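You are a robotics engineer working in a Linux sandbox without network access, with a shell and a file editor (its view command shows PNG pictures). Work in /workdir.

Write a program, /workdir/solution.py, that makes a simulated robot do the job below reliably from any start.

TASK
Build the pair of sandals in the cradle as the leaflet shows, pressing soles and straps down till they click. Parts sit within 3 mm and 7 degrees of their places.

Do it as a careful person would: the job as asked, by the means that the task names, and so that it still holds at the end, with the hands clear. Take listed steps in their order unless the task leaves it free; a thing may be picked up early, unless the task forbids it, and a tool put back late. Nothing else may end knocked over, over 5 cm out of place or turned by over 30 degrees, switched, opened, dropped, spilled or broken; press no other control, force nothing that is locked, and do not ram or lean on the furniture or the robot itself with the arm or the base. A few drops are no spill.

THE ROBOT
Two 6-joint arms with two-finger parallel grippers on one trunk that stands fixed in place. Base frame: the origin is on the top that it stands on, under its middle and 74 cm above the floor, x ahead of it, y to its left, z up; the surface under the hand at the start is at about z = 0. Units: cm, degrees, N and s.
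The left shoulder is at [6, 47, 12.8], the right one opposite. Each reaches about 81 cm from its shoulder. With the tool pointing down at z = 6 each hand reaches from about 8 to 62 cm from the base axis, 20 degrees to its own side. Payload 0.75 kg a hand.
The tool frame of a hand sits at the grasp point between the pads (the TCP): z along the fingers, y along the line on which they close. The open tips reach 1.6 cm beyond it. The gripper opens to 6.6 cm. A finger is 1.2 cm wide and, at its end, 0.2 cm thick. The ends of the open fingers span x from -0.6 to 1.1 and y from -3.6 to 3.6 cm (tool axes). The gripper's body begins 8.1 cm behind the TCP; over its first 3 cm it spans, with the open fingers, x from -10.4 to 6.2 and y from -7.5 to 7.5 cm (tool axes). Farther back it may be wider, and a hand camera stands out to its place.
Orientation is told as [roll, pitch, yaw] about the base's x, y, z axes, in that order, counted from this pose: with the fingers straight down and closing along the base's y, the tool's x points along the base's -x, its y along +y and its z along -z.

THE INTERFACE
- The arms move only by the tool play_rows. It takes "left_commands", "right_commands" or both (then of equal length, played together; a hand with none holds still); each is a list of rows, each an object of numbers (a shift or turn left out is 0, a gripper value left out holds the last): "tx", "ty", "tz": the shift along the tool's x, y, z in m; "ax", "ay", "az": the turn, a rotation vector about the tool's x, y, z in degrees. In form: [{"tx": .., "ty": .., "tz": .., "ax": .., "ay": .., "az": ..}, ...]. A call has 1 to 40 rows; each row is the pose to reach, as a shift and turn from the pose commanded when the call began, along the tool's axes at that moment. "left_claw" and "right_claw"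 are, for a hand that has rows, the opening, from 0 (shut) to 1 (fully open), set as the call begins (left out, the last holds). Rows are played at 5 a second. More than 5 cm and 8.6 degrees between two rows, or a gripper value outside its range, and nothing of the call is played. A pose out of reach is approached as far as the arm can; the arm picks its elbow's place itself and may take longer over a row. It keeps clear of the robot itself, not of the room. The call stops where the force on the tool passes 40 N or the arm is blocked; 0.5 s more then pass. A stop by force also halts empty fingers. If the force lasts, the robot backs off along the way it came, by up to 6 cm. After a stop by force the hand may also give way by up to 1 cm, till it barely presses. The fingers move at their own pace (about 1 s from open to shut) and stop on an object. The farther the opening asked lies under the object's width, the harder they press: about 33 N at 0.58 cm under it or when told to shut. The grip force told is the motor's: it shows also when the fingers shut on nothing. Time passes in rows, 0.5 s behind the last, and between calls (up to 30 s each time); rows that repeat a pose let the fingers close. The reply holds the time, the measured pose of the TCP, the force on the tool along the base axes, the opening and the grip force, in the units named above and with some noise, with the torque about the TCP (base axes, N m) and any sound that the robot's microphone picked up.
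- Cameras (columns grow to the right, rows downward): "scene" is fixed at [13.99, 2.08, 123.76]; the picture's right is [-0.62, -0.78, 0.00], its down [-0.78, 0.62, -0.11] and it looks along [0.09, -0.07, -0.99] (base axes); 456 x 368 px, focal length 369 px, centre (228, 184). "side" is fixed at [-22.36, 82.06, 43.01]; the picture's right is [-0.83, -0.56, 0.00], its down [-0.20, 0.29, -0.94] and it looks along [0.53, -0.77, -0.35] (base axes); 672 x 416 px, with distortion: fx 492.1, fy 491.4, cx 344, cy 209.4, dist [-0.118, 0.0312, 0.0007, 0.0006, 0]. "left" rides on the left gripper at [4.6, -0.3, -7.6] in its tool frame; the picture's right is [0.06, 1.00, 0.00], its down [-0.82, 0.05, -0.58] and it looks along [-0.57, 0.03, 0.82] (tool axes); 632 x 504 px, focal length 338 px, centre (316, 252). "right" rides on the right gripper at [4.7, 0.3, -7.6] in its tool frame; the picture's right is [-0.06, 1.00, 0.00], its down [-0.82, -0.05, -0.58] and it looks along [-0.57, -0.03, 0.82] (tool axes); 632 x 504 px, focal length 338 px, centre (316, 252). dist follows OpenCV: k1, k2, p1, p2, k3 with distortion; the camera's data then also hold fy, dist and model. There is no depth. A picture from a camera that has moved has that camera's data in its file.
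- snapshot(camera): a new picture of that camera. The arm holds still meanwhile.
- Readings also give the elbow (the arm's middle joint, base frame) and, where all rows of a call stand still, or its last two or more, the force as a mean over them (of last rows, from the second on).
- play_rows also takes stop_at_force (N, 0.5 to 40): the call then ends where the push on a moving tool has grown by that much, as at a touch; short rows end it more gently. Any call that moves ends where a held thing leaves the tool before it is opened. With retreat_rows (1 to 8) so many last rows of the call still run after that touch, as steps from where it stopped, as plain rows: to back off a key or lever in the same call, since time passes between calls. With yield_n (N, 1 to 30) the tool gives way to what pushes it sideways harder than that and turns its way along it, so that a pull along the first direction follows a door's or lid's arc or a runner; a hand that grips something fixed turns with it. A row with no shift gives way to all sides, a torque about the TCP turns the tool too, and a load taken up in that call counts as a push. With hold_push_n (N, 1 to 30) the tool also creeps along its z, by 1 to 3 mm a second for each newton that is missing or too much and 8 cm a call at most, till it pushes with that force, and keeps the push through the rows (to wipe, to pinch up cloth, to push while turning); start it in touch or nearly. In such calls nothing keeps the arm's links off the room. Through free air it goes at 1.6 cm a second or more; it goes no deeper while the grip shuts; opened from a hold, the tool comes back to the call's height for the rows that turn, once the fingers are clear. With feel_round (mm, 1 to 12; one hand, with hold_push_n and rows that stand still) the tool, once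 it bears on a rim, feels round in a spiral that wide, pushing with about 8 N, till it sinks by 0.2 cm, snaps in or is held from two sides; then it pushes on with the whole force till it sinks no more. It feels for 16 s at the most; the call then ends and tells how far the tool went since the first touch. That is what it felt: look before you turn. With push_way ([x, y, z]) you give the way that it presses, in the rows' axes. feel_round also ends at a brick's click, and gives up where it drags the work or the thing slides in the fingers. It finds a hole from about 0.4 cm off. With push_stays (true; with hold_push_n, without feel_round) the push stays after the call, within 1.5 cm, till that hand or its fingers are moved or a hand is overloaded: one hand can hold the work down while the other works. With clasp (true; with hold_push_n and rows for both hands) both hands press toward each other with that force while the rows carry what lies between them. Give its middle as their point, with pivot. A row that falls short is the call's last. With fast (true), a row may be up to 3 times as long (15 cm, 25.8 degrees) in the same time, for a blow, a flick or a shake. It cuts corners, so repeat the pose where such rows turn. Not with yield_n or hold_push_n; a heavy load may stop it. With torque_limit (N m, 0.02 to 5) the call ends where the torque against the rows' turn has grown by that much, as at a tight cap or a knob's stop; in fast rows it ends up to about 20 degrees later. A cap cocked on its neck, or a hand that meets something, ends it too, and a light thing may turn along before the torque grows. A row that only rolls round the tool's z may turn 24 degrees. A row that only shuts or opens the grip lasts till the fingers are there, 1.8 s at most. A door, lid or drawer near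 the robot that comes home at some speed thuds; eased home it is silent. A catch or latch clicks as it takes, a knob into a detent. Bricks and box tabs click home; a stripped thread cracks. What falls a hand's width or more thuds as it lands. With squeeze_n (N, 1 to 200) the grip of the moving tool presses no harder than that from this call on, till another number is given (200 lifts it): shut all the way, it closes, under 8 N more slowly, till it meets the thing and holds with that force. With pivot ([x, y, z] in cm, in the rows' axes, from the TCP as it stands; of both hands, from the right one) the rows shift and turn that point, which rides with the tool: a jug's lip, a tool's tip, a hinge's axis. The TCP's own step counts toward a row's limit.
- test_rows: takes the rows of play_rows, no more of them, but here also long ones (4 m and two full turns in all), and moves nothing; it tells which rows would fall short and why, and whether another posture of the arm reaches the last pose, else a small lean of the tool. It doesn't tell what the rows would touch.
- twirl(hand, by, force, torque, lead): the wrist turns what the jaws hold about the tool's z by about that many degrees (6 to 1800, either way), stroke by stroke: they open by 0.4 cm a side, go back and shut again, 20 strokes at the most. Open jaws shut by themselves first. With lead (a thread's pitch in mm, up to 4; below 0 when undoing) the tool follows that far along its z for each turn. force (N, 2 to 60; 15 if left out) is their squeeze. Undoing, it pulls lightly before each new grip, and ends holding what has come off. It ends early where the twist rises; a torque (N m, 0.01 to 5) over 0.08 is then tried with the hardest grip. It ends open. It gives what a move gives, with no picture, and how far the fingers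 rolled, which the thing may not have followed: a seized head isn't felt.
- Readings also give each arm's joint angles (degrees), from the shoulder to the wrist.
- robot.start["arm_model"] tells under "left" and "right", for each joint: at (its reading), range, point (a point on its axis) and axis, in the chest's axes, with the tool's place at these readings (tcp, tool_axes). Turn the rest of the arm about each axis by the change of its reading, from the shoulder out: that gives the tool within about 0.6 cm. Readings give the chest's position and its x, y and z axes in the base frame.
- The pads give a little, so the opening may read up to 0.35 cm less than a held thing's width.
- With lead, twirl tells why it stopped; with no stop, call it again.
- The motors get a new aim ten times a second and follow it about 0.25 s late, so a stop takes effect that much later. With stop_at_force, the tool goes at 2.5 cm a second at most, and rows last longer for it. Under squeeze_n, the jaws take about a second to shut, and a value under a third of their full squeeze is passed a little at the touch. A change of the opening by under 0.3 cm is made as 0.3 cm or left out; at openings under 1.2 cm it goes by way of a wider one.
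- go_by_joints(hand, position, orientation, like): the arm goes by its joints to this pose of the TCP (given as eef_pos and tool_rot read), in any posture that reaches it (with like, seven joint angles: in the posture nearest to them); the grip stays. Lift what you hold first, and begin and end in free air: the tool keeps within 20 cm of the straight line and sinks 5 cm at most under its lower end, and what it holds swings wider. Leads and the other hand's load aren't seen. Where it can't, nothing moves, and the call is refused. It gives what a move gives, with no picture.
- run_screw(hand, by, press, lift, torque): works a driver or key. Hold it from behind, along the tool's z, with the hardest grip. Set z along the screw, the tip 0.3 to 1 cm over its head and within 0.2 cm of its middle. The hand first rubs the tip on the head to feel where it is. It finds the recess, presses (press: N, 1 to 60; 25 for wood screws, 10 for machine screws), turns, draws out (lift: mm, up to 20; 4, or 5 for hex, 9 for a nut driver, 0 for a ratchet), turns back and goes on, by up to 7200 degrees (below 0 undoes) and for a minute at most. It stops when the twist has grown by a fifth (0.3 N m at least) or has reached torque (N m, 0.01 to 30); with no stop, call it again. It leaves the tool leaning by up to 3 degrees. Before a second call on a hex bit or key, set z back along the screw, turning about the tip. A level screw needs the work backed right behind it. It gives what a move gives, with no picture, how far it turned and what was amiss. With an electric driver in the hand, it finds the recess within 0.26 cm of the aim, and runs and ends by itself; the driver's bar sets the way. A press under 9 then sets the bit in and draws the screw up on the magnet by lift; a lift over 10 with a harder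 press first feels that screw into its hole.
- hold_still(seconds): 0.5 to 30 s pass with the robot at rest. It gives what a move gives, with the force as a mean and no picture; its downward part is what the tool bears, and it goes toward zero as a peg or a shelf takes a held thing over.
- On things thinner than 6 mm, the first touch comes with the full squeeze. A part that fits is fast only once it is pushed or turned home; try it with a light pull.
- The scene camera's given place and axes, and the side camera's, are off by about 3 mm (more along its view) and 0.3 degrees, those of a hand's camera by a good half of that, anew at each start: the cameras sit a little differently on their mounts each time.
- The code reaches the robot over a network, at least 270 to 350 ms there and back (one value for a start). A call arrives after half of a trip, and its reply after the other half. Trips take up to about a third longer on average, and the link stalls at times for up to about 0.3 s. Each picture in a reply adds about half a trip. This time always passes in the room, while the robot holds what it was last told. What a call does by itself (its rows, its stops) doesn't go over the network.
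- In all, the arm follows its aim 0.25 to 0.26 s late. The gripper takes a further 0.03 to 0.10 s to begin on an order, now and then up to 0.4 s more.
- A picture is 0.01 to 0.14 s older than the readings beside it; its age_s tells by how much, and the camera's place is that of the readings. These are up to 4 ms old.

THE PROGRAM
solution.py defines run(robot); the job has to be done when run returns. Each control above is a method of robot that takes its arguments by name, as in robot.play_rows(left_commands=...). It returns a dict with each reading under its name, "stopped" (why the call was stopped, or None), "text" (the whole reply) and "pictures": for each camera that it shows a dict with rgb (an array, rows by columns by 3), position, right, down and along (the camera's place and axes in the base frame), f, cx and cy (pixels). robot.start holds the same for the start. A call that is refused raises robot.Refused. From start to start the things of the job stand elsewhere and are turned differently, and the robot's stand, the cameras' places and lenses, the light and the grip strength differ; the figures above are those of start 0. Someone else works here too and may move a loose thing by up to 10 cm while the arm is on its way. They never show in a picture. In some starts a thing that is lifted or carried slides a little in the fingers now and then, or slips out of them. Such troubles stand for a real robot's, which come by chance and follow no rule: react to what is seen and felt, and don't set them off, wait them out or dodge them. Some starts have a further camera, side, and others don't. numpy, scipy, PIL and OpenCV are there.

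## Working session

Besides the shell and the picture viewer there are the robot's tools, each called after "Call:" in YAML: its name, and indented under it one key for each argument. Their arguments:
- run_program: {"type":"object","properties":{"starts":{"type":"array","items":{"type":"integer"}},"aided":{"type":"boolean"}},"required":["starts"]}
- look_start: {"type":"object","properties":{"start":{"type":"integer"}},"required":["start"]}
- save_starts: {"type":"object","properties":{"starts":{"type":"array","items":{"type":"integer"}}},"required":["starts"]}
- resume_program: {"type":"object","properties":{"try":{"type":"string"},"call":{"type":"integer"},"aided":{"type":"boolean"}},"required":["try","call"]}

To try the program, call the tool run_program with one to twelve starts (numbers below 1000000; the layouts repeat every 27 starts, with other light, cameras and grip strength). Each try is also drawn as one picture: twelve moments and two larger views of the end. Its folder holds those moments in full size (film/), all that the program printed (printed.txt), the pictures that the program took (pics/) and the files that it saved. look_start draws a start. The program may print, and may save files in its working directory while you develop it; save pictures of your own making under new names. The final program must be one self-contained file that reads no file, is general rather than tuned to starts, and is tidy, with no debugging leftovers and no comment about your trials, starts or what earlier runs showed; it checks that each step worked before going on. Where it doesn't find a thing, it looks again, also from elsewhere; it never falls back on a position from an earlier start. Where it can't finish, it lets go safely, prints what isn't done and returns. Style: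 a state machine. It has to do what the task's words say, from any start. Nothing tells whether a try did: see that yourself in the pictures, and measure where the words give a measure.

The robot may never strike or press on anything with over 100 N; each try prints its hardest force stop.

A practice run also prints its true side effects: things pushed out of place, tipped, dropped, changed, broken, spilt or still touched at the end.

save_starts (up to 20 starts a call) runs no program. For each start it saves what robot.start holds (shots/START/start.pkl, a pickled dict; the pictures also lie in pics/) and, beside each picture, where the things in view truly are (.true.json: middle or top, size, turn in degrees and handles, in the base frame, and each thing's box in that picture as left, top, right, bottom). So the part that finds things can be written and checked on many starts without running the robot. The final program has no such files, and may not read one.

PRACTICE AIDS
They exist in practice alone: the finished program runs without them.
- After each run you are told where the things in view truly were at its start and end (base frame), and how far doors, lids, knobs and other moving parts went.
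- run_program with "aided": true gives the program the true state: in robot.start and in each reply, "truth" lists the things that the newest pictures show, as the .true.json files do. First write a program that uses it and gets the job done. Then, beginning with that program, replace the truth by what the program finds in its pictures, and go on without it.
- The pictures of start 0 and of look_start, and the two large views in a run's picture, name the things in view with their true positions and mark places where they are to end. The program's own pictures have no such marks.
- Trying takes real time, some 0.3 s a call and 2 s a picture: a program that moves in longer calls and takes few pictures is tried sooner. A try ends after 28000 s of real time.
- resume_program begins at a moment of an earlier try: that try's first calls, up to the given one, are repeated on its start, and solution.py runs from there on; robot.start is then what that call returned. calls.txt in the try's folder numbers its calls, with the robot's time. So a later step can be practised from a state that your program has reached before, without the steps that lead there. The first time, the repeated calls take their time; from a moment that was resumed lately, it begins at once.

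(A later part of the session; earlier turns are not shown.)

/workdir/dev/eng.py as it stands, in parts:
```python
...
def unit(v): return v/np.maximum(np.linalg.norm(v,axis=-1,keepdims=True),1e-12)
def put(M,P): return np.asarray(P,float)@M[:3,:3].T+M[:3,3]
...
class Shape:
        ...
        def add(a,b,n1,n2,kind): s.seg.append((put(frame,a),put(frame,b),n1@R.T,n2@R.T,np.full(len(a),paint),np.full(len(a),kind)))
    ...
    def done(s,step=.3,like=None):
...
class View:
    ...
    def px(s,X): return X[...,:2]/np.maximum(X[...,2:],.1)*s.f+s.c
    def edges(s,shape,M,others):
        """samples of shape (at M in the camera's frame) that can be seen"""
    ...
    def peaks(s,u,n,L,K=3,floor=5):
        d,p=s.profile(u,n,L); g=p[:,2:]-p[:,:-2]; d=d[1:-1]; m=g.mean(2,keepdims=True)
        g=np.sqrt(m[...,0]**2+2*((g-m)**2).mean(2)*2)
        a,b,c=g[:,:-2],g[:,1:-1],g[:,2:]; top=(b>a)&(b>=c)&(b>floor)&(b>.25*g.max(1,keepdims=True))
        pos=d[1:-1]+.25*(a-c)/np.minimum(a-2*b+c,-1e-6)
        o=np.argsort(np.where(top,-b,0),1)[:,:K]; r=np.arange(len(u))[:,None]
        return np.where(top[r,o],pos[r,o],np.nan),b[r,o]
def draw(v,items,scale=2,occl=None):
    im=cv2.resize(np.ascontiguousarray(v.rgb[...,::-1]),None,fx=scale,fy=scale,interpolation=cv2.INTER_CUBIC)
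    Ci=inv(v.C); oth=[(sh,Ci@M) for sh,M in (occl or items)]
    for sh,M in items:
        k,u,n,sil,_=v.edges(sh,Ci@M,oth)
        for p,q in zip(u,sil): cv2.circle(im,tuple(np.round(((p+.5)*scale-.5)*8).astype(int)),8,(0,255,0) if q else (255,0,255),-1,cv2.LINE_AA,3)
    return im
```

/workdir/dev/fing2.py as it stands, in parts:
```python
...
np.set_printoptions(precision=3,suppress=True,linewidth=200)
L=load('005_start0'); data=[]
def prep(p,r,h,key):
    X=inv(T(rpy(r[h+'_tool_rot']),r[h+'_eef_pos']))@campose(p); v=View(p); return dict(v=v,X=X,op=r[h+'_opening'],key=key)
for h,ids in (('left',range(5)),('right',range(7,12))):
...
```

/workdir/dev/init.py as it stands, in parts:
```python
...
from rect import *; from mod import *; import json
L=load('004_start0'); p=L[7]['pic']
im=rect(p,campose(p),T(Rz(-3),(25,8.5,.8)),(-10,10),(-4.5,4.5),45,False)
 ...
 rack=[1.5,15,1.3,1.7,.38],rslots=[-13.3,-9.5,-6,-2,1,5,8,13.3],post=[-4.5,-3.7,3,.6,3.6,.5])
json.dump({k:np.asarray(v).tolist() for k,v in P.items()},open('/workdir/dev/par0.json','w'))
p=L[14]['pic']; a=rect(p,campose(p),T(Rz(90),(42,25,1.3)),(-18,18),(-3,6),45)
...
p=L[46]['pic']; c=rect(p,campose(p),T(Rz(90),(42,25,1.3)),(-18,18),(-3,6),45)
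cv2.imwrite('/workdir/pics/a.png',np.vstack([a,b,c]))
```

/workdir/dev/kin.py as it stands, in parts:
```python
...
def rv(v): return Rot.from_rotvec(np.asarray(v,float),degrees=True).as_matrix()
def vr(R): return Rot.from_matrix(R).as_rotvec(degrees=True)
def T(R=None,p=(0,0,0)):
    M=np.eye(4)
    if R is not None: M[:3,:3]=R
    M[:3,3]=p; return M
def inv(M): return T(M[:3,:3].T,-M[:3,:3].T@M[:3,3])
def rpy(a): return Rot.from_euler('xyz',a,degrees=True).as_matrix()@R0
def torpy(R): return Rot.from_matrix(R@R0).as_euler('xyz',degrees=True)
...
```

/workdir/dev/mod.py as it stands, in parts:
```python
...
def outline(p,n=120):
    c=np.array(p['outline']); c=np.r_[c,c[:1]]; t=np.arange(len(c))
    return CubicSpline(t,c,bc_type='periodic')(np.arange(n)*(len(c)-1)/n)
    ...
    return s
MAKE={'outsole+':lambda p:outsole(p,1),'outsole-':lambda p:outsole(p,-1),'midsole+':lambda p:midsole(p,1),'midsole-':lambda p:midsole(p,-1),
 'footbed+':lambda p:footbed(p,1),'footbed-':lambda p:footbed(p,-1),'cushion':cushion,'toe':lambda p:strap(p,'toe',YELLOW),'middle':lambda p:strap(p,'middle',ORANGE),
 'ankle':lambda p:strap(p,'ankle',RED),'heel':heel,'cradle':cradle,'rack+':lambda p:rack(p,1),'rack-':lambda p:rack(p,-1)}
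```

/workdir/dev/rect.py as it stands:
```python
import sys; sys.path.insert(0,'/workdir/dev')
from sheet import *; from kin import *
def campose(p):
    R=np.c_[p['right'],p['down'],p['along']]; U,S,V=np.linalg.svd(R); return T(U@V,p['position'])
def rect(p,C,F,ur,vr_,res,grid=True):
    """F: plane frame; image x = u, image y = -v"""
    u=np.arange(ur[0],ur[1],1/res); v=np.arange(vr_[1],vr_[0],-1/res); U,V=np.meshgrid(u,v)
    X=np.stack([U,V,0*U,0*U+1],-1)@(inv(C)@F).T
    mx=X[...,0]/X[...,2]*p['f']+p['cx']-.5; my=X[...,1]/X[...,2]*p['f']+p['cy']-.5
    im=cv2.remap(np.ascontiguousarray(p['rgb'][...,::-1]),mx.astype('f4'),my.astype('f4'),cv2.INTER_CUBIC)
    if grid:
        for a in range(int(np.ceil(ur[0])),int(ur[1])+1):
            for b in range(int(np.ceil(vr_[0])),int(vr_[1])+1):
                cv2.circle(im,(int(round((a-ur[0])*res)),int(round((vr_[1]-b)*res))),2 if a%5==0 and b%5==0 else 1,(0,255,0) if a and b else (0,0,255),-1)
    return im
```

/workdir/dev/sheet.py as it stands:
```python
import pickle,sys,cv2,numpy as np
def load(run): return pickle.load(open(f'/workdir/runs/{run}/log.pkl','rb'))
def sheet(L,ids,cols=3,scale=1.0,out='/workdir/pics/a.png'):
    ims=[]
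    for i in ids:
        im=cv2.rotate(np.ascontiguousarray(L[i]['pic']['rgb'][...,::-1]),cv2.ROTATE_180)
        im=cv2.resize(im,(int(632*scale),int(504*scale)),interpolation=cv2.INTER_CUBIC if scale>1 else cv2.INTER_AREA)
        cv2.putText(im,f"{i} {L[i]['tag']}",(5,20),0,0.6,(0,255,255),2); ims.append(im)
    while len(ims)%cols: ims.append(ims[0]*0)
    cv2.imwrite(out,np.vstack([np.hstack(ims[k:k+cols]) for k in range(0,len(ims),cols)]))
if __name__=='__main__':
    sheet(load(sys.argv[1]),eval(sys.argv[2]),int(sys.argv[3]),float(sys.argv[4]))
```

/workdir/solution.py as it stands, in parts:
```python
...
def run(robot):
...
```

```bash
cd /workdir; cat >> dev/eng.py <<'E'
TIP=np.array([[.78,.03,1.85],[-.22,0,1.77],[-2.146,.537,-3.5],[1.526,2.069,-2.2]])
_a=np.arange(10)*np.pi/5
FINGER=[np.r_[TIP,[[-2.5,.62,-4.5],[-2.5,2.6,-4.5],[2.3,.5,-2.9],[1.75,2.5,-3.0]]],
        np.array([[1.85+1.05*np.cos(a),y,-3.75+1.05*np.sin(a)] for a in _a for y in (.5,2.65)]+[[x,y,z] for x in(-2.4,2.1) for y in(.6,2.7) for z in(-4.4,-5.6)])]
def finger_mask(v,mount,op,grow=4):
    m=np.zeros(v.rgb.shape[:2],np.uint8); Ci=inv(mount)
    for e in (1,-1):
        for H in FINGER:
            X=put(Ci,(H+[0,op/2,0])*[1,e,1]); cv2.fillConvexPoly(m,cv2.convexHull(np.clip(v.px(X),-3000,3000).round().astype(np.int32)),1)
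    return cv2.dilate(m,np.ones((2*grow+1,2*grow+1),np.uint8))>0
def fit_mount(v,X0,op):
    from scipy.optimize import least_squares
    P=[];D=[]
    for e in (1,-1):
        W=(TIP+[0,op/2,0])*[1,e,1]
        for a,b,t in ((0,1,np.linspace(.2,.8,8)),(1,2,np.linspace(.04,.85,25)),(0,3,np.linspace(.04,.6,18))):
            P.append(W[a]+(W[b]-W[a])*t[:,None]); D.append(np.tile(unit(W[b]-W[a]),(len(t),1)))
    P=np.concatenate(P); D=np.concatenate(D); x=np.zeros(6); M=lambda x:X0@T(rv(x[3:]),x[:3])
    for Ls in (16,10,4,2):
        Ci=inv(M(x)); u=v.px(put(Ci,P)); t=unit(v.px(put(Ci,P+.05*D))-u); n=np.c_[t[:,1],-t[:,0]]
        pos,st=v.peaks(u,n,Ls,1,10); ok=np.isfinite(pos[:,0])&(u[:,0]>15)&(u[:,0]<617)&(u[:,1]<490); q=(u+n*pos)[ok]
        r=least_squares(lambda x:np.r_[((v.px(put(inv(M(x)),P[ok]))-q)*n[ok]).sum(1),x/[.2,.2,.3,.12,.12,.12]],x,loss='soft_l1',f_scale=.5); x=r.x
    return M(x),np.median(np.abs(r.fun))
E
cat > dev/ba.py <<'E'
import sys; sys.path.insert(0,'/workdir/dev')
from rect import *; from mod import *; import json
import scipy.sparse as sp, scipy.sparse.linalg as spl
np.set_printoptions(precision=3,suppress=True,linewidth=200)
def toolpose(e,h): r=e['read']; return T(rpy(r[h+'_tool_rot']),r[h+'_eef_pos'])
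def views(run,mounts,ids=None):
    out=[]
    for i,e in enumerate(load(run)):
        h=e['cam']
        if (ids is not None and i not in ids) or h not in mounts: continue
        v=View(e['pic']); v.h=h; v.id=(run[:3],i); v.read=e['read']; v.tag=e['tag']; v.tool=v.C0@inv(mounts[h][0]); v.C=v.tool@mounts[h][1]; v.C0=v.C.copy(); v.mount=mounts[h][1]
        v.blocked=finger_mask(v,mounts[h][1],e['read'][h+'_opening']); out.append(v)
    return out
def mounts0():
    L=load('005_start0'); M={}
    for h,i in (('left',0),('right',7)):
        X=inv(toolpose(L[i],h))@campose(L[i]['pic']); M[h]=(X,fit_mount(View(L[i]['pic']),X,6.6)[0])
    return M
def jac(v,X,n):
    z=X[:,2]; return np.c_[n*v.f/z[:,None],-(n*X[:,:2]).sum(1)*v.f/z**2]
def coarse(v,items,R=22):
    Ci=inv(v.C); oth=[(s,Ci@M) for s,M in items]; E=[v.edges(s,N,oth) for s,N in oth]
    u=np.concatenate([e[1] for e in E]); n=np.concatenate([e[2] for e in E])
    if len(u)<10: return
    st=max(1,len(u)//500); u=u[::st]; n=n[::st]
    g=cv2.GaussianBlur(v.img,(0,0),1.5); gx=cv2.Sobel(g,-1,1,0)/8; gy=cv2.Sobel(g,-1,0,1)/8; gx[v.blocked]=0; gy[v.blocked]=0
    d=np.stack(np.meshgrid(np.arange(-R,R+1,2),np.arange(-R,R+1,2)),-1).reshape(-1,2); best=(-1,)
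    for a in (-4,-2,0,2,4):
        Q=Rz(a)[:2,:2]; p=((u-v.c)@Q.T+v.c)[None]+d[:,None]; x=p[...,0].round().astype(int).clip(0,631); y=p[...,1].round().astype(int).clip(0,503)
        s=np.minimum(np.linalg.norm(gx[y,x]*n[:,:1]+gy[y,x]*n[:,1:],axis=-1),12).mean(1); j=s.argmax()
        if s[j]>best[0]: best=(s[j],a,d[j])
    _,a,d=best; v.C=v.C@T(rv([np.degrees(d[1]/v.f),-np.degrees(d[0]/v.f),-a]))
class BA:
    def __init__(s,P,objs,V): s.P=P; s.objs=objs; s.V=V; s.build(); s.P0={k:np.array(v,float) for k,v in P.items()}
    def build(s): s.S={n:MAKE[n](s.P).done() for n in set(o['n'] for o in s.objs)}
    def items(s,v=None): return [(s.S[o['n']],o['M']) for o in s.objs if v is None or s.sees(v,o)]
    def sees(s,v,o):
        if 'only' in o and v.id not in o['only']: return False
        return np.linalg.norm(v.C[:3,3]-o['M'][:3,3])<(45 if o['n'][:4] in('rack','crad') else 38)
    def step(s,L,free=(),objfree=True,sig=.6,damp=.15):
        keys=[(k,i) for k in free for i in range(np.size(s.P[k]))]; dP={}
        for n,sh in s.S.items():
            dP[n]={}; used=set()
            class Spy(dict):
                def __getitem__(q,k): used.add(k); return dict.__getitem__(q,k)
            MAKE[n](Spy(s.P))
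            for j,(k,i) in enumerate(keys):
                if k not in used: continue
                Q=dict(s.P); a=np.array(Q[k],float); a.flat[i]+=1e-4; Q[k]=a; d=(MAKE[n](Q).done(like=sh).P-sh.P)/1e-4
                if np.abs(d).max()>1e-6: dP[n][j]=d
        nv=len(s.V); no=len(s.objs); N=6*nv+6*no+len(keys); H=np.zeros((N,N)); g=np.zeros(N); allr=[]; s.stat={}
        for a,v in enumerate(s.V):
            Ci=inv(v.C); oth=[(sh,Ci@M) for sh,M in s.items(v)]; v.n=0; vr_=[]
            for b,o in enumerate(s.objs):
                if not s.sees(v,o): continue
                sh=s.S[o['n']]; M=Ci@o['M']; k,u,n,sil,gr=v.edges(sh,M,oth)
                if not len(k): continue
                pos,st=v.peaks(u,n,L); ok=np.isfinite(pos[:,0]); k,u,n,sil,pos,st=k[ok],u[ok],n[ok],sil[ok],pos[ok],st[ok]
                if not len(k): continue
                j=np.nanargmin(np.abs(pos)/np.sqrt(st/st[:,:1]),1); r=pos[np.arange(len(k)),j]
                w=1/(1+(r/(L*.35))**2)**2*np.where(sil|(sh.kind[k]==5),1,.3)/sig**2
                X=put(M,sh.P[k]); G=jac(v,X,n); Jc=-np.c_[G,np.cross(X,G)*np.pi/180]
                Gw=G@Ci[:3,:3]; Xo=sh.P[k]@o['M'][:3,:3].T; Jo=np.c_[Gw,np.cross(Xo,Gw)*np.pi/180]; Go=G@M[:3,:3]
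                cols=list(dP[o['n']]); J=np.c_[Jc,Jo,np.array([(Go*dP[o['n']][c][k]).sum(1) for c in cols]).reshape(len(cols),len(k)).T]
                ix=np.r_[6*a:6*a+6,6*nv+6*b:6*nv+6*b+6,6*(nv+no)+np.array(cols,int)]
                H[np.ix_(ix,ix)]+=J.T@(J*w[:,None]); g[ix]+=J.T@(w*r); allr.append(r); vr_.append(r); v.n+=len(r); s.stat.setdefault(o['n'],[]).append(r)
            v.err=np.median(np.abs(np.concatenate(vr_))) if vr_ else 9
            D=inv(v.C)@v.C0; e=np.r_[D[:3,3],vr(D[:3,:3])]; w=1/np.array([1,1,1,4,4,4.])**2; H[range(6*a,6*a+6),range(6*a,6*a+6)]+=w; g[6*a:6*a+6]+=w*e
        for b,o in enumerate(s.objs):
            ix=np.arange(6)+6*nv+6*b; w=np.array([1,1,1e7,1e7,1e7,.01]) if objfree else np.full(6,1e7)
            if o.get('tilt') and objfree: w[2:5]=[1,.01,.01]
            H[ix,ix]+=w
        ix=np.arange(len(keys))+6*(nv+no); H[ix,ix]+=[1/(damp*(.05 if k=='ends' else 1))**2 for k,i in keys]
        if 'outline' in free:   # gauge and scale
            o=outline(s.P); A=[]
            for f,t in ((lambda o:np.ptp(o[:,0]),s.length),(lambda o:o[:,0].min()+o[:,0].max(),0),(lambda o:o[:,1].min()+o[:,1].max(),0)):
                row=np.zeros(N)
                for j,(k,i) in enumerate(keys):
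                    if k=='outline': Q=dict(s.P); a=np.array(Q[k]); a.flat[i]+=1e-4; Q[k]=a; row[6*(nv+no)+j]=(f(outline(Q))-f(o))/1e-4
                H+=np.outer(row,row)*1e7; g+=row*(t-f(o))*1e7
        x=np.linalg.solve(H,g)
        for a,v in enumerate(s.V): v.C=v.C@T(rv(x[6*a+3:6*a+6]),x[6*a:6*a+3])
        for b,o in enumerate(s.objs): e=x[6*nv+6*b:][:6]; o['M']=T(rv(e[3:])@o['M'][:3,:3],o['M'][:3,3]+e[:3])
        for k in free: s.P[k]=np.array(s.P[k],float)
        for (k,i),e in zip(keys,x[6*(nv+no):]): s.P[k].flat[i]+=e
        if keys: s.build()
        return np.median(np.abs(np.concatenate(allr)))
    length=17.2
    def show(s,ids,cols=3,scale=1,crop=None):
        ims=[]
        for v in s.V:
            if v.id in ids or (v.id[0]=='004' and v.id[1] in ids):
                im=cv2.rotate(draw(v,s.items(v),scale),cv2.ROTATE_180)
                if crop: im=im[int((252-crop[1])*scale):int((252+crop[1])*scale),int((316-crop[0])*scale):int((316+crop[0])*scale)].copy()
                cv2.putText(im,str(v.id[1]),(5,20),0,.6,(0,255,255),2); ims.append(im)
        while len(ims)%cols: ims.append(ims[0]*0)
        cv2.imwrite('/workdir/pics/a.png',np.vstack([np.hstack(ims[k:k+cols]) for k in range(0,len(ims),cols)]))
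    def save(s,f): pickle.dump((s.P,s.objs,{v.id:v.C for v in s.V}),open(f,'wb'))
E
cat > dev/ba1.py <<'E'
from ba import *
P=json.load(open('par0.json')); P.update(rack=[1.65,15.9,1.3,1.65,.38],rslots=[-14.3,-10.3,-6.75,-1.75,1.75,5.75,9.25,14.35],post=[-4.4,-3.4,3.75,.6,3.9,.5])
MO=mounts0(); V=views('004_start0',MO,set(range(67))-{49,48,54})
flat=lambda n,x,y,a:dict(n=n,M=T(Rz(a),[x,y,0]))
objs=[flat('outsole+',25,8.5,-3),flat('outsole-',21.1,-24.1,175),flat('midsole+',24.4,19.6,5),flat('midsole-',25.4,-36.2,-5),flat('footbed+',13.8,29.2,-4),flat('cushion',22.3,42.5,0),flat('cradle',27.3,-8.7,3.5),flat('rack+',41.4,21.2,2.5)]
b=BA(P,objs,V)
def lying(n,x,y,a,H): return dict(n=n,M=T(Rz(a),[x,y,.8])@T(Ry(90))@T(None,[0,0,-H/2]))
def search(v,mk,n):
    sh=MAKE[n](P).done(); r=v.rgb.astype(float); m=cv2.GaussianBlur((r[...,0]>1.5*r[...,2]+8).astype('f4'),(0,0),3); best=(0,)
    for a in range(0,360,5):
        for dx in np.arange(-.8,.9,.2):
            for dy in np.arange(-.8,.9,.2):
                o=mk(dx,dy,a); u=v.px(put(inv(v.C)@o['M'],sh.P[::3])).astype(int); s=m[u[:,1].clip(0,503),u[:,0].clip(0,631)].mean()
                if s>best[0]: best=(s,o,a,dx,dy)
    print(n,best[0],best[2:]); return best[1]
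byid={v.id[1]:v for v in V}
objs.append(search(byid[28],lambda dx,dy,a:lying('toe',29.3+dx,32.6+dy,a,4),'toe'))
objs.append(search(byid[32],lambda dx,dy,a:lying('middle',50.5+dx,21.3+dy,a,4.8),'middle'))
objs.append(search(byid[36],lambda dx,dy,a:lying('ankle',56.3+dx,38.8+dy,a,5.8),'ankle'))
objs.append(search(byid[53],lambda dx,dy,a:dict(n='heel',tilt=1,M=T(Rz(a),[1.5+dx,28+dy,.85])@T(Ry(-45))@T(None,[1.9,0,-2.6])),'heel'))
b=BA(P,objs,V)
for v in V: coarse(v,b.items(v))
b.show([0,4,15,22,28,36,45,51,57],3); b.save('ba1.pkl')
E
cd dev; time python3 ba1.py
```

```text
toe 0.70899034 (215, np.float64(0.19999999999999973), np.float64(-2.220446049250313e-16))
middle 0.7147446 (280, np.float64(0.19999999999999973), np.float64(0.19999999999999973))
ankle 0.5342433 (190, np.float64(0.19999999999999973), np.float64(0.19999999999999973))
heel 0.6811888 (5, np.float64(-2.220446049250313e-16), np.float64(-0.20000000000000018))
real	0m10.591s
user	0m9.698s
sys	0m1.003s
```

View /workdir/pics/a.png

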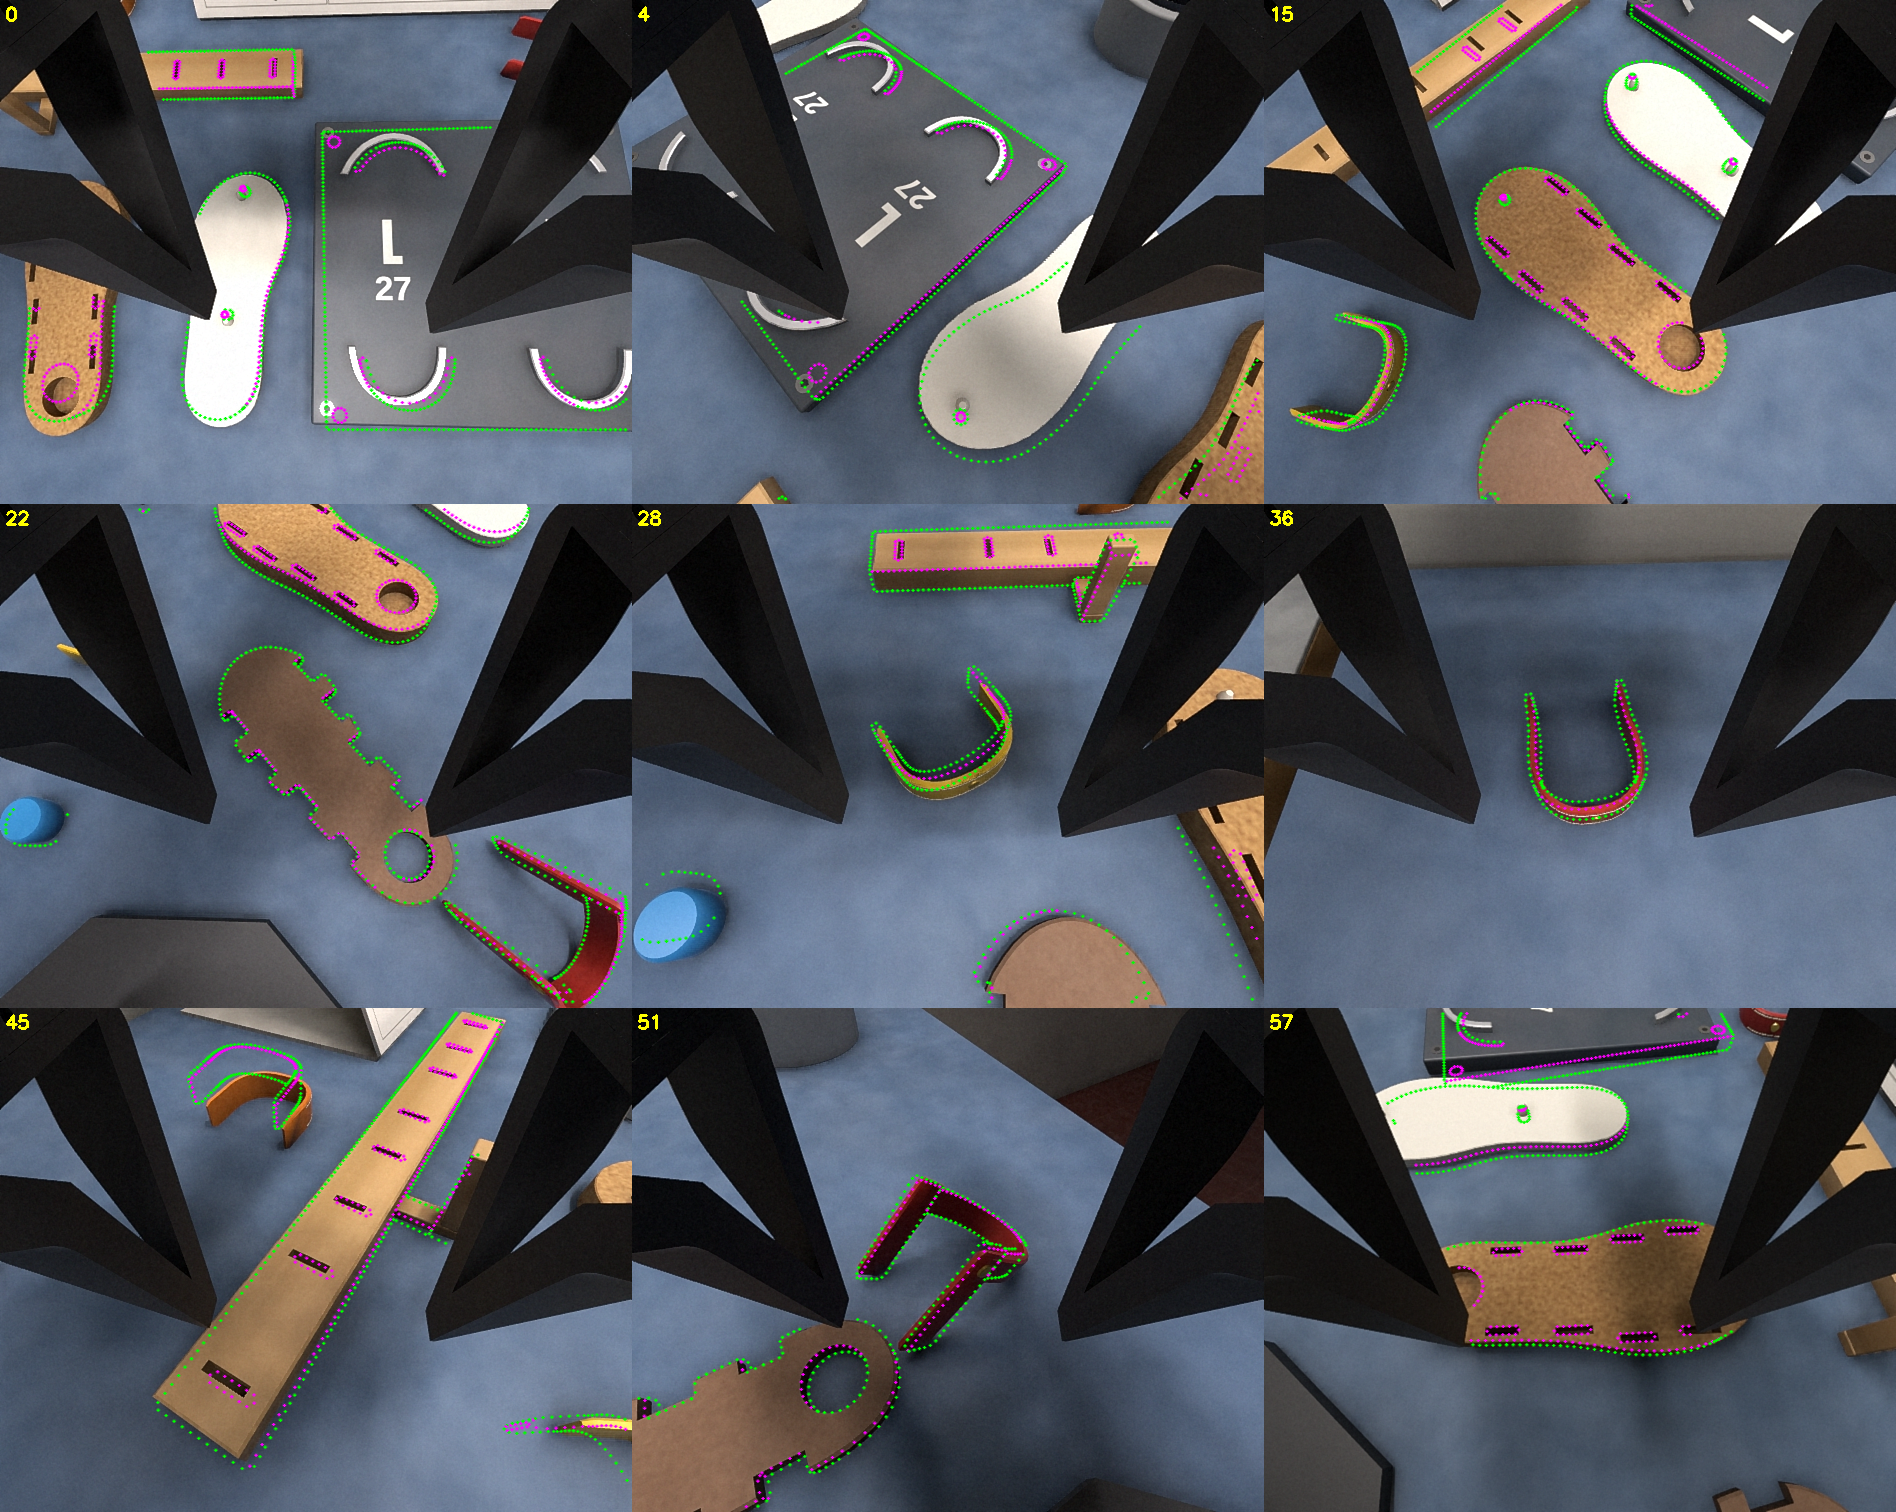

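```bash
cd /workdir/dev; cat > ba2.py <<'E'
from ba import *
P,objs,Cs=pickle.load(open('ba1.pkl','rb'))
MO=mounts0(); V=views('004_start0',MO,set(range(67))-{49,48,54})
for v in V: v.C=Cs[v.id]
b=BA(P,objs,V)
for L in (20,20,16,16,12,12,10,8,8,6,6,5): print(L,round(b.step(L),2),end='; ',flush=True)
free=[k for k in P if k not in('seat',)]
for L in (6,5,5,4,4,3,3,3,2,2): print(L,round(b.step(L,free,damp=.02),2),end='; ',flush=True)
b.save('ba2.pkl'); print()
print(' '.join(f'{v.id[1]}:{v.err:.2f}' for v in V if v.err>.3))
for k in P:
    if k!='outline': print(k,np.array(P[k]))
for o in objs: print(o['n'],o['M'][:3,3],torpy(o['M'][:3,:3]@R0))
b.show([0,4,15,22,28,36,45,51,57],3)
E
time python3 ba2.py
```

```text
20 1.95; 20 1.28; 16 1.0; 16 0.89; 12 0.8; 12 0.75; 10 0.7; 8 0.65; 8 0.62; 6 0.59; 6 0.58; 5 0.56; 6 0.55; 5 0.41; 5 0.35; 4 0.32; 4 0.32; 3 0.3; 3 0.29; 3 0.29; 2 0.27; 2 0.26; 
0:0.34 1:0.43 2:0.37 3:0.38 4:0.48 6:0.49 10:0.31 13:0.31 29:0.34 32:0.62 33:0.35 34:0.34 35:0.50 36:0.52 39:0.31 40:0.34 44:0.42 57:0.35 60:0.62 61:0.55 63:0.32 65:0.50 66:0.46
h [0.858 1.365 0.653]
opegs [-1.992  0.012  6.914  0.041]
opeg [0.36  0.418 0.696 0.171]
slots [-3.962  0.097  2.027  1.514 -0.681  0.184  2.063  1.713  2.254  0.157  2.555  1.713  5.191 -0.129  2.616  1.715]
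slotw [0.37]
pocket [-6.29  -0.001  1.212]
mpegxy [6.909 0.043]
mpeg [0.301 0.157 0.426 0.159]
inset [0.055]
notch [-3.948  0.089  1.776  1.632 -0.666  0.174  1.815  1.826  2.274  0.149  2.308  1.831  5.203 -0.136  2.37   1.824]
hole [-6.28  -0.008  1.236]
cush [1.17  1.544 1.059 0.135 1.029 0.137]
toe [2.599 0.298 1.485 0.304 0.067 1.315 1.686 3.904 0.308]
toec [2.541 2.36  2.193 3.1   1.342 3.711]
middle [2.53  0.269 1.549 0.354 0.002 1.414 1.889 4.689 0.281]
middlec [2.483 2.891 2.124 3.774 1.289 4.476]
ankle [2.037 0.245 1.543 0.353 0.109 1.283 1.852 5.622 0.258]
anklec [2.178 3.302 1.924 4.522 1.189 5.374]
heel [ 2.03   0.267  1.343  0.326  0.118  1.068  5.161  3.911  5.103  0.26  -4.359  0.   ]
heelc [-1.909  1.93  -3.073  1.619 -4.022  0.898]
plate [10.482 11.07   1.089  9.588 10.12   0.47   0.2  ]
wall [0.177 0.44  0.473]
ends [-0.103  0.102  0.405  0.585]
seat [0.  5.7 0. ]
rack [ 1.684 16.244  1.339  1.65   0.372]
rslots [-14.69  -10.555  -6.946  -1.822   1.82    5.863   9.444  14.659]
post [-4.693 -3.597  3.848  0.584  3.973  0.524]
outsole+ [25.193  8.428 -0.002] [-0.    -0.    -0.887]
outsole- [ 22.254 -24.483   0.003] [ -0.     -0.    176.075]
midsole+ [24.224 19.499  0.005] [0.    0.    6.743]
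midsole- [ 26.789 -36.593  -0.001] [-0.    -0.    -3.832]
footbed+ [13.321 28.839 -0.003] [ 0.     0.    -2.514]
cushion [21.464 42.405 -0.   ] [-0.    -0.     0.945]
cradle [27.999 -8.193 -0.003] [0.    0.001 1.868]
rack+ [42.039 21.253  0.009] [ 0.001 -0.     1.909]
toe [30.553 33.69   0.796] [-153.488   90.      55.036]
middle [50.77  23.895  0.797] [149.805  90.     62.375]
ankle [60.223 39.309  0.799] [155.949  90.    -17.559]
heel [ 4.261 27.322  0.381] [ -0.085 -45.069   1.913]
real	0m21.583s
user	0m29.046s
sys	0m0.363s
```

View /workdir/pics/a.png

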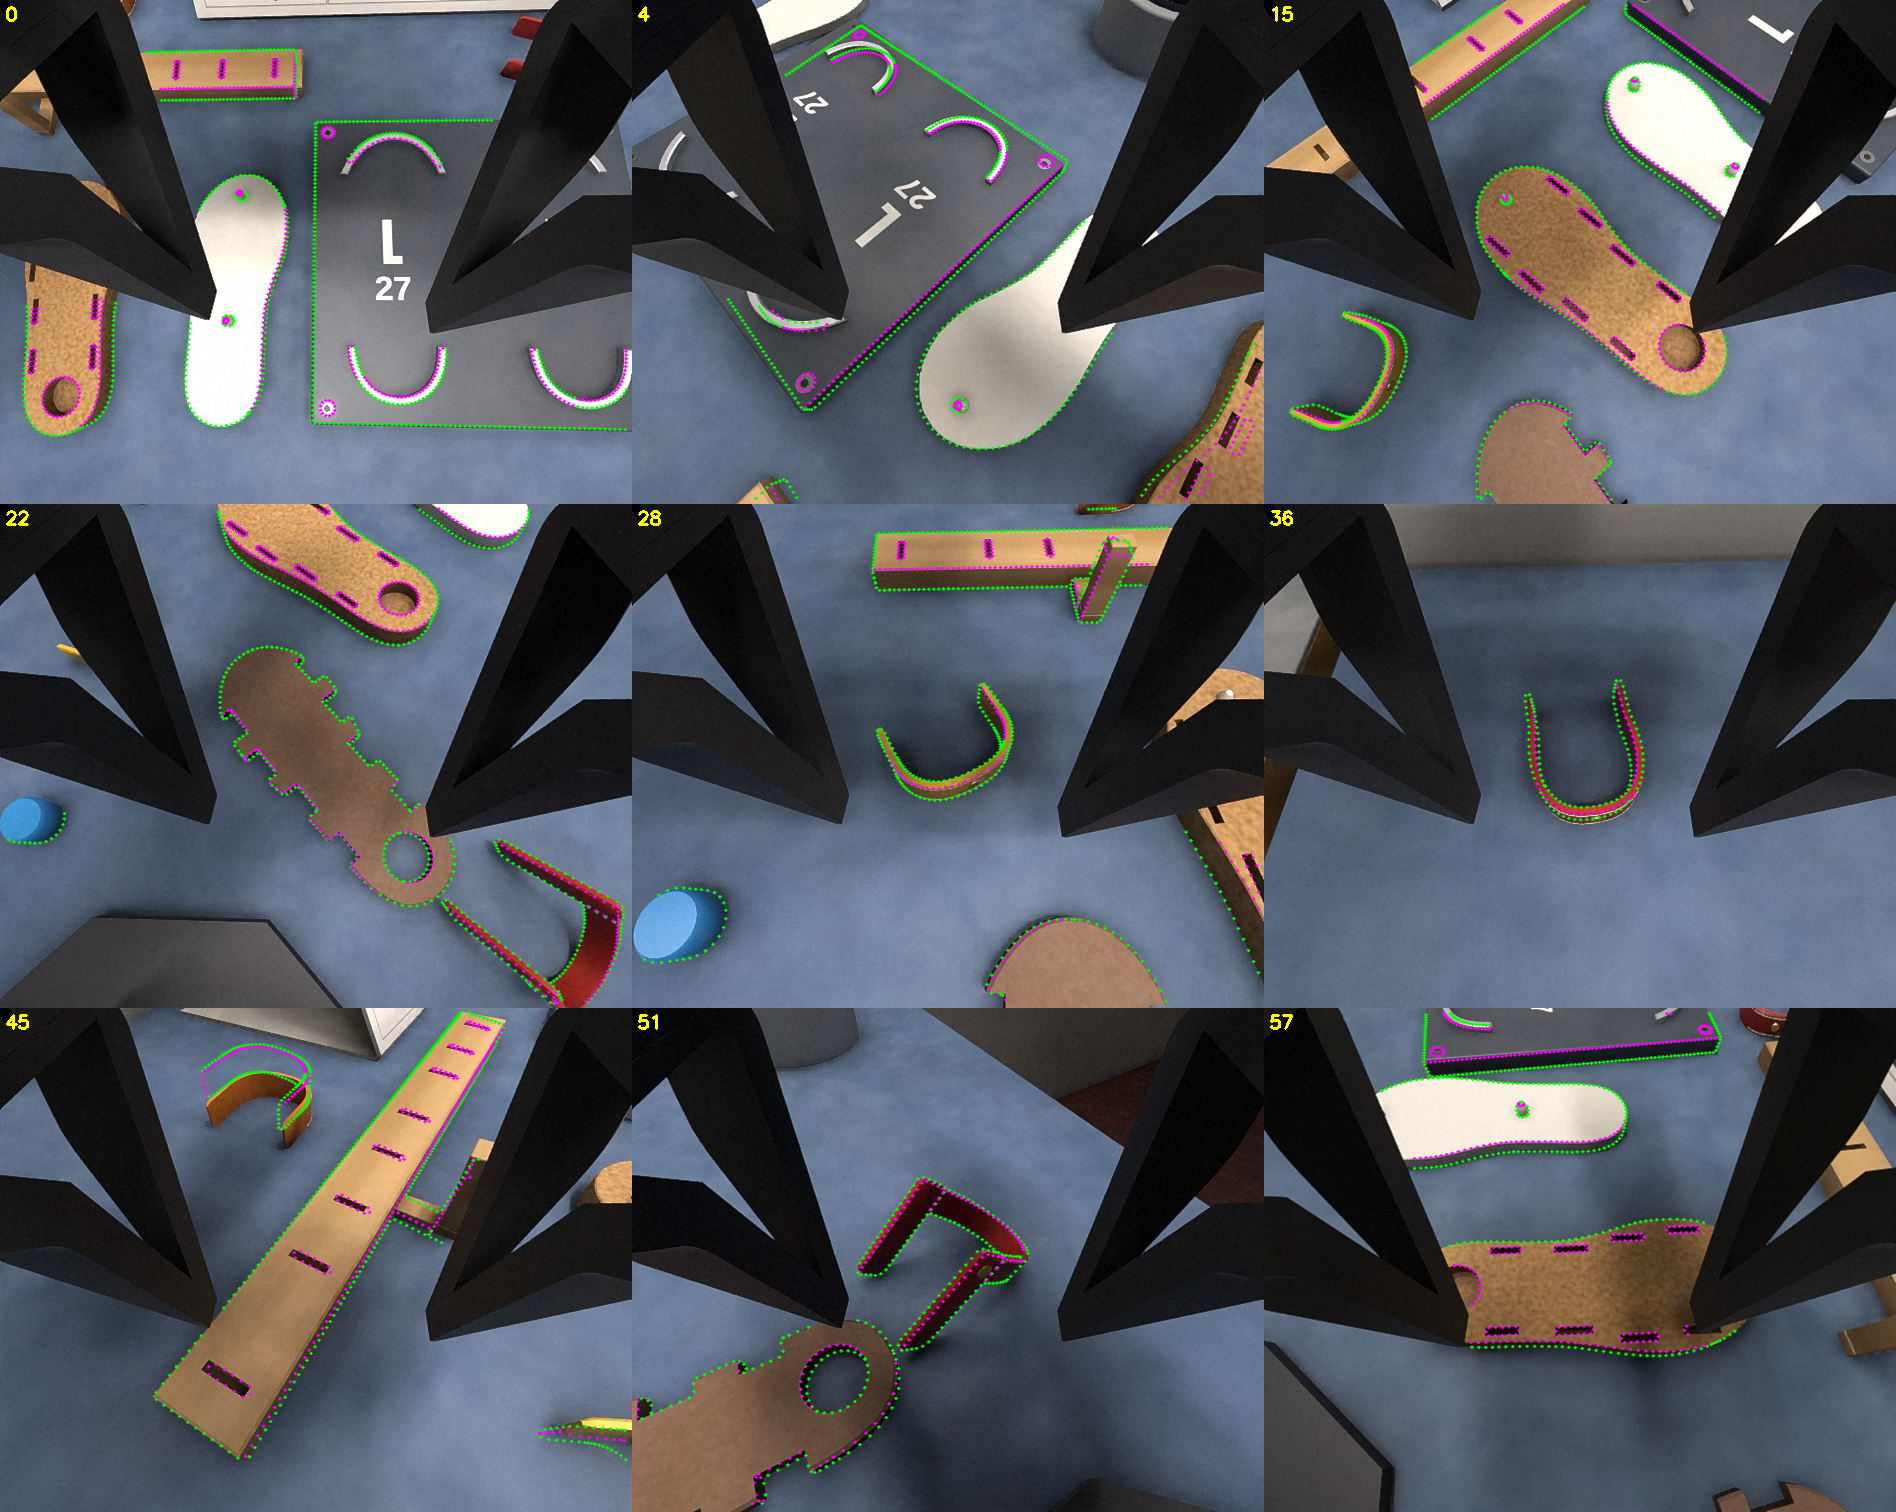

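```bash
cd /workdir/dev; python3 - <<'E'
s=open('ba.py').read()
s=s.replace("            H[ix,ix]+=w\n","            H[ix,ix]+=w\n            if 'true' in o: H[ix[:2],ix[:2]]+=400; g[ix[:2]]+=400*(np.array(o['true'])-o['M'][:2,3])\n")
s=s.replace("(lambda o:np.ptp(o[:,0]),s.length),","")
open('ba.py','w').write(s)
E
cat > ba3.py <<'E'
from ba import *
P,objs,Cs=pickle.load(open('ba2.pkl','rb'))
MO=mounts0(); V=views('004_start0',MO,set(range(67))-{49,48,54})
tr=[(25,8.5),(21.1,-24.1),(24.4,19.6),(25.4,-36.2),(13.8,29.2),(22.3,42.5)]
for o,t in zip(objs,tr): o['true']=t
for v in V: v.C=Cs[v.id]
P['rack'][1]+=.2
b=BA(P,objs,V)
free=list(P)
for L in (12,10,10,8,8,8,6,6,5,5,4,4,3,3,3): print(L,round(b.step(L,free,damp=.03),2),end='; ',flush=True)
# kinematic error model
from scipy.optimize import least_squares
def tq(h,q):
    s=SG[h]; M=fk(h,q); out=[]
    for j in range(6):
        d=np.zeros(6); d[j]=1e-3; 
        def pe(q):
            R=Rz(s*q[0])@Ry(q[1]); e=R@[6,0,30]; F=fk(h,q); w=F[:3,3]-19.97*F[:3,2]-SH[h]
            return 1.3*e[2]*.7+1.2*(e[2]*.4+w[2]*.6)+1.2*(w[2]+8*F[2,2]-1.0*F[2,0])
        out.append((pe(q+d)-pe(q))/np.radians(1e-3)/10)
    return np.array(out)
def model(h,q,x): return fk(h,q+x[:6]+x[6:12]*tq(h,q))@T(rv(x[15:18]),x[12:15])
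for it in range(2):
  for h in('left','right'):
    W=[v for v in V if v.h==h]; Q=[ik(h,v.tool) for v in W]
    def res(x):
        o=[]
        for v,q in zip(W,Q): D=inv(model(h,q,x))@v.C@inv(v.mount); o.append(np.r_[D[:3,3]*3,vr(D[:3,:3])])
        return np.r_[np.ravel(o),x*.03]
    r=least_squares(res,np.zeros(18),loss='cauchy',f_scale=.5); print('\n',h,r.x.reshape(3,6)); E=r.fun[:-18].reshape(-1,6)
    print(np.median(np.abs(E),0)/[3,3,3,1,1,1])
    for v,q,e in zip(W,Q,E):
        v.C0=model(h,q,r.x)@v.mount
        if it==0 and np.abs(e).max()>1.5: print(v.id[1],end=' '); v.C=v.C0.copy(); coarse(v,b.items(v),10)
  if it==0:
    for L in (12,10,10,8,8,8,6,6,5,5,4,4,3,3,3,2,2,2): e=b.step(L,free,damp=.03)
print(e); b.save('ba3.pkl'); print()
print(' '.join(f'{v.id[1]}:{v.err:.2f}' for v in V if v.err>.3))
for k in P:
    if k!='outline': print(k,np.array(P[k]))
print(np.ptp(outline(P),axis=0))
for o in objs: print(o['n'],o['M'][:3,3],torpy(o['M'][:3,:3]@R0),np.median(np.abs(np.concatenate(b.stat[o['n']]))).round(2))
b.show([28,29,30,31,32,33,34,35,36,37,38,39,50,51,52,53,40,41],6,1.9,(82,95))
E
time python3 ba3.py
```

```text
12 0.3; 10 0.34; 10 0.33; 8 0.32; 8 0.31; 8 0.3; 6 0.29; 6 0.29; 5 0.28; 5 0.28; 4 0.27; 4 0.27; 3 0.26; 3 0.25; 3 0.25; 
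 left [[ 0.593 -0.286  0.637 -1.274 -0.665 -1.145]
 [ 0.    -0.02   0.029  0.526 -0.062 -0.046]
 [ 0.084 -0.058 -0.079 -0.015  0.087  1.147]]
[0.051 0.046 0.038 0.094 0.148 0.068]
6 32 33 34 36 37 38 39 44 45 46 
 right [[-0.214 -1.432  0.805  3.055 -2.763  1.538]
 [-0.    -0.039 -0.113 -1.199  0.071 -0.603]
 [ 0.191  0.111 -0.127 -0.249  0.017  1.539]]
[0.046 0.102 0.04  0.134 0.107 0.082]
58 60 
 left [[ 0.588 -0.137  0.178 -1.298 -0.807 -1.163]
 [ 0.    -0.004 -0.078  0.54  -0.03  -0.473]
 [ 0.099 -0.055 -0.136 -0.019  0.092  1.163]]
[0.032 0.046 0.034 0.074 0.132 0.05 ]

 right [[-0.129 -1.438  1.288  3.034 -2.807  1.607]
 [ 0.    -0.042 -0.044 -0.602 -0.27  -1.014]
 [ 0.175  0.122 -0.209 -0.311 -0.027  1.607]]
[0.041 0.111 0.042 0.082 0.123 0.088]
[-0.052  0.049 -0.041 -0.093 -0.056 -0.025]

0:0.31 32:0.32 33:0.38 34:0.39 36:0.33 37:0.54 38:0.39 39:0.73 40:0.32 44:0.46 46:0.33 61:0.34
h [0.826 1.354 0.647]
opegs [-1.99   0.052  6.89   0.051]
opeg [0.359 0.413 0.651 0.024]
slots [-3.952  0.144  2.022  1.511 -0.681  0.218  2.057  1.71   2.244  0.181  2.549  1.708  5.172 -0.114  2.61   1.708]
slotw [0.37]
pocket [-6.274  0.054  1.21 ]
mpegxy [6.887 0.053]
mpeg [0.299 0.161 0.43  0.159]
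inset [0.053]
notch [-3.955  0.135  1.771  1.627 -0.687  0.212  1.809  1.821  2.241  0.179  2.301  1.825  5.163 -0.111  2.364  1.824]
hole [-6.279  0.045  1.231]
cush [1.17  1.565 1.036 0.141 1.034 0.168]
toe [2.593 0.296 1.482 0.259 0.098 1.246 1.614 3.882 0.307]
toec [2.538 2.322 2.178 3.092 1.307 3.704]
middle [ 2.524  0.259  1.558  0.277 -0.069  1.405  1.8    4.671  0.256]
middlec [2.495 2.807 2.112 3.803 1.231 4.496]
ankle [ 1.956 -0.001  1.65   0.402  0.02   1.195  1.646  5.575 -0.   ]
anklec [2.084 3.264 1.876 4.517 0.984 5.39 ]
heel [ 2.024  0.261  1.344  0.293  0.111  0.97   5.151  3.903  5.091  0.258 -4.346  0.   ]
heelc [-1.822  1.933 -3.016  1.637 -4.003  0.908]
plate [10.411 10.963  1.11   9.524  9.991  0.466  0.2  ]
wall [0.106 0.464 0.494]
ends [-0.1    0.108  0.398  0.583]
seat [-0.016  5.552  0.008]
rack [ 1.677 16.486  1.34   1.647  0.372]
rslots [-14.377 -10.257  -6.656  -1.543   2.088   6.126   9.699  14.911]
post [-4.696 -3.841  4.103  0.583  4.051  0.512]
[17.174  6.772]
outsole+ [24.987  8.504  0.   ] [-0.001 -0.001 -2.523] 0.29
outsole- [ 21.129 -24.096   0.002] [  0.     -0.    174.624] 0.27
midsole+ [24.374 19.569  0.003] [0.    0.    5.124] 0.15
midsole- [ 25.388 -36.201  -0.001] [-0.    -0.    -5.258] 0.13
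footbed+ [13.815 29.214 -0.004] [ 0.     0.001 -4.19 ] 0.24
cushion [22.32  42.509 -0.   ] [-0.   -0.   -0.33] 0.19
cradle [27.233 -7.999 -0.001] [ 0.     0.001 -0.021] 0.25
rack+ [42.186 20.517  0.009] [ 0.002 -0.001  0.03 ] 0.23
toe [31.107 33.54   0.797] [-139.769   90.      66.962] 0.28
middle [50.308 23.726  0.796] [155.2    90.     68.894] 0.31
ankle [59.167 39.263  0.799] [168.906  90.     -1.405] 0.4
heel [ 4.731 28.024  0.366] [ -0.005 -45.139   0.034] 0.25
real	1m7.629s
user	1m34.161s
sys	0m0.380s
```

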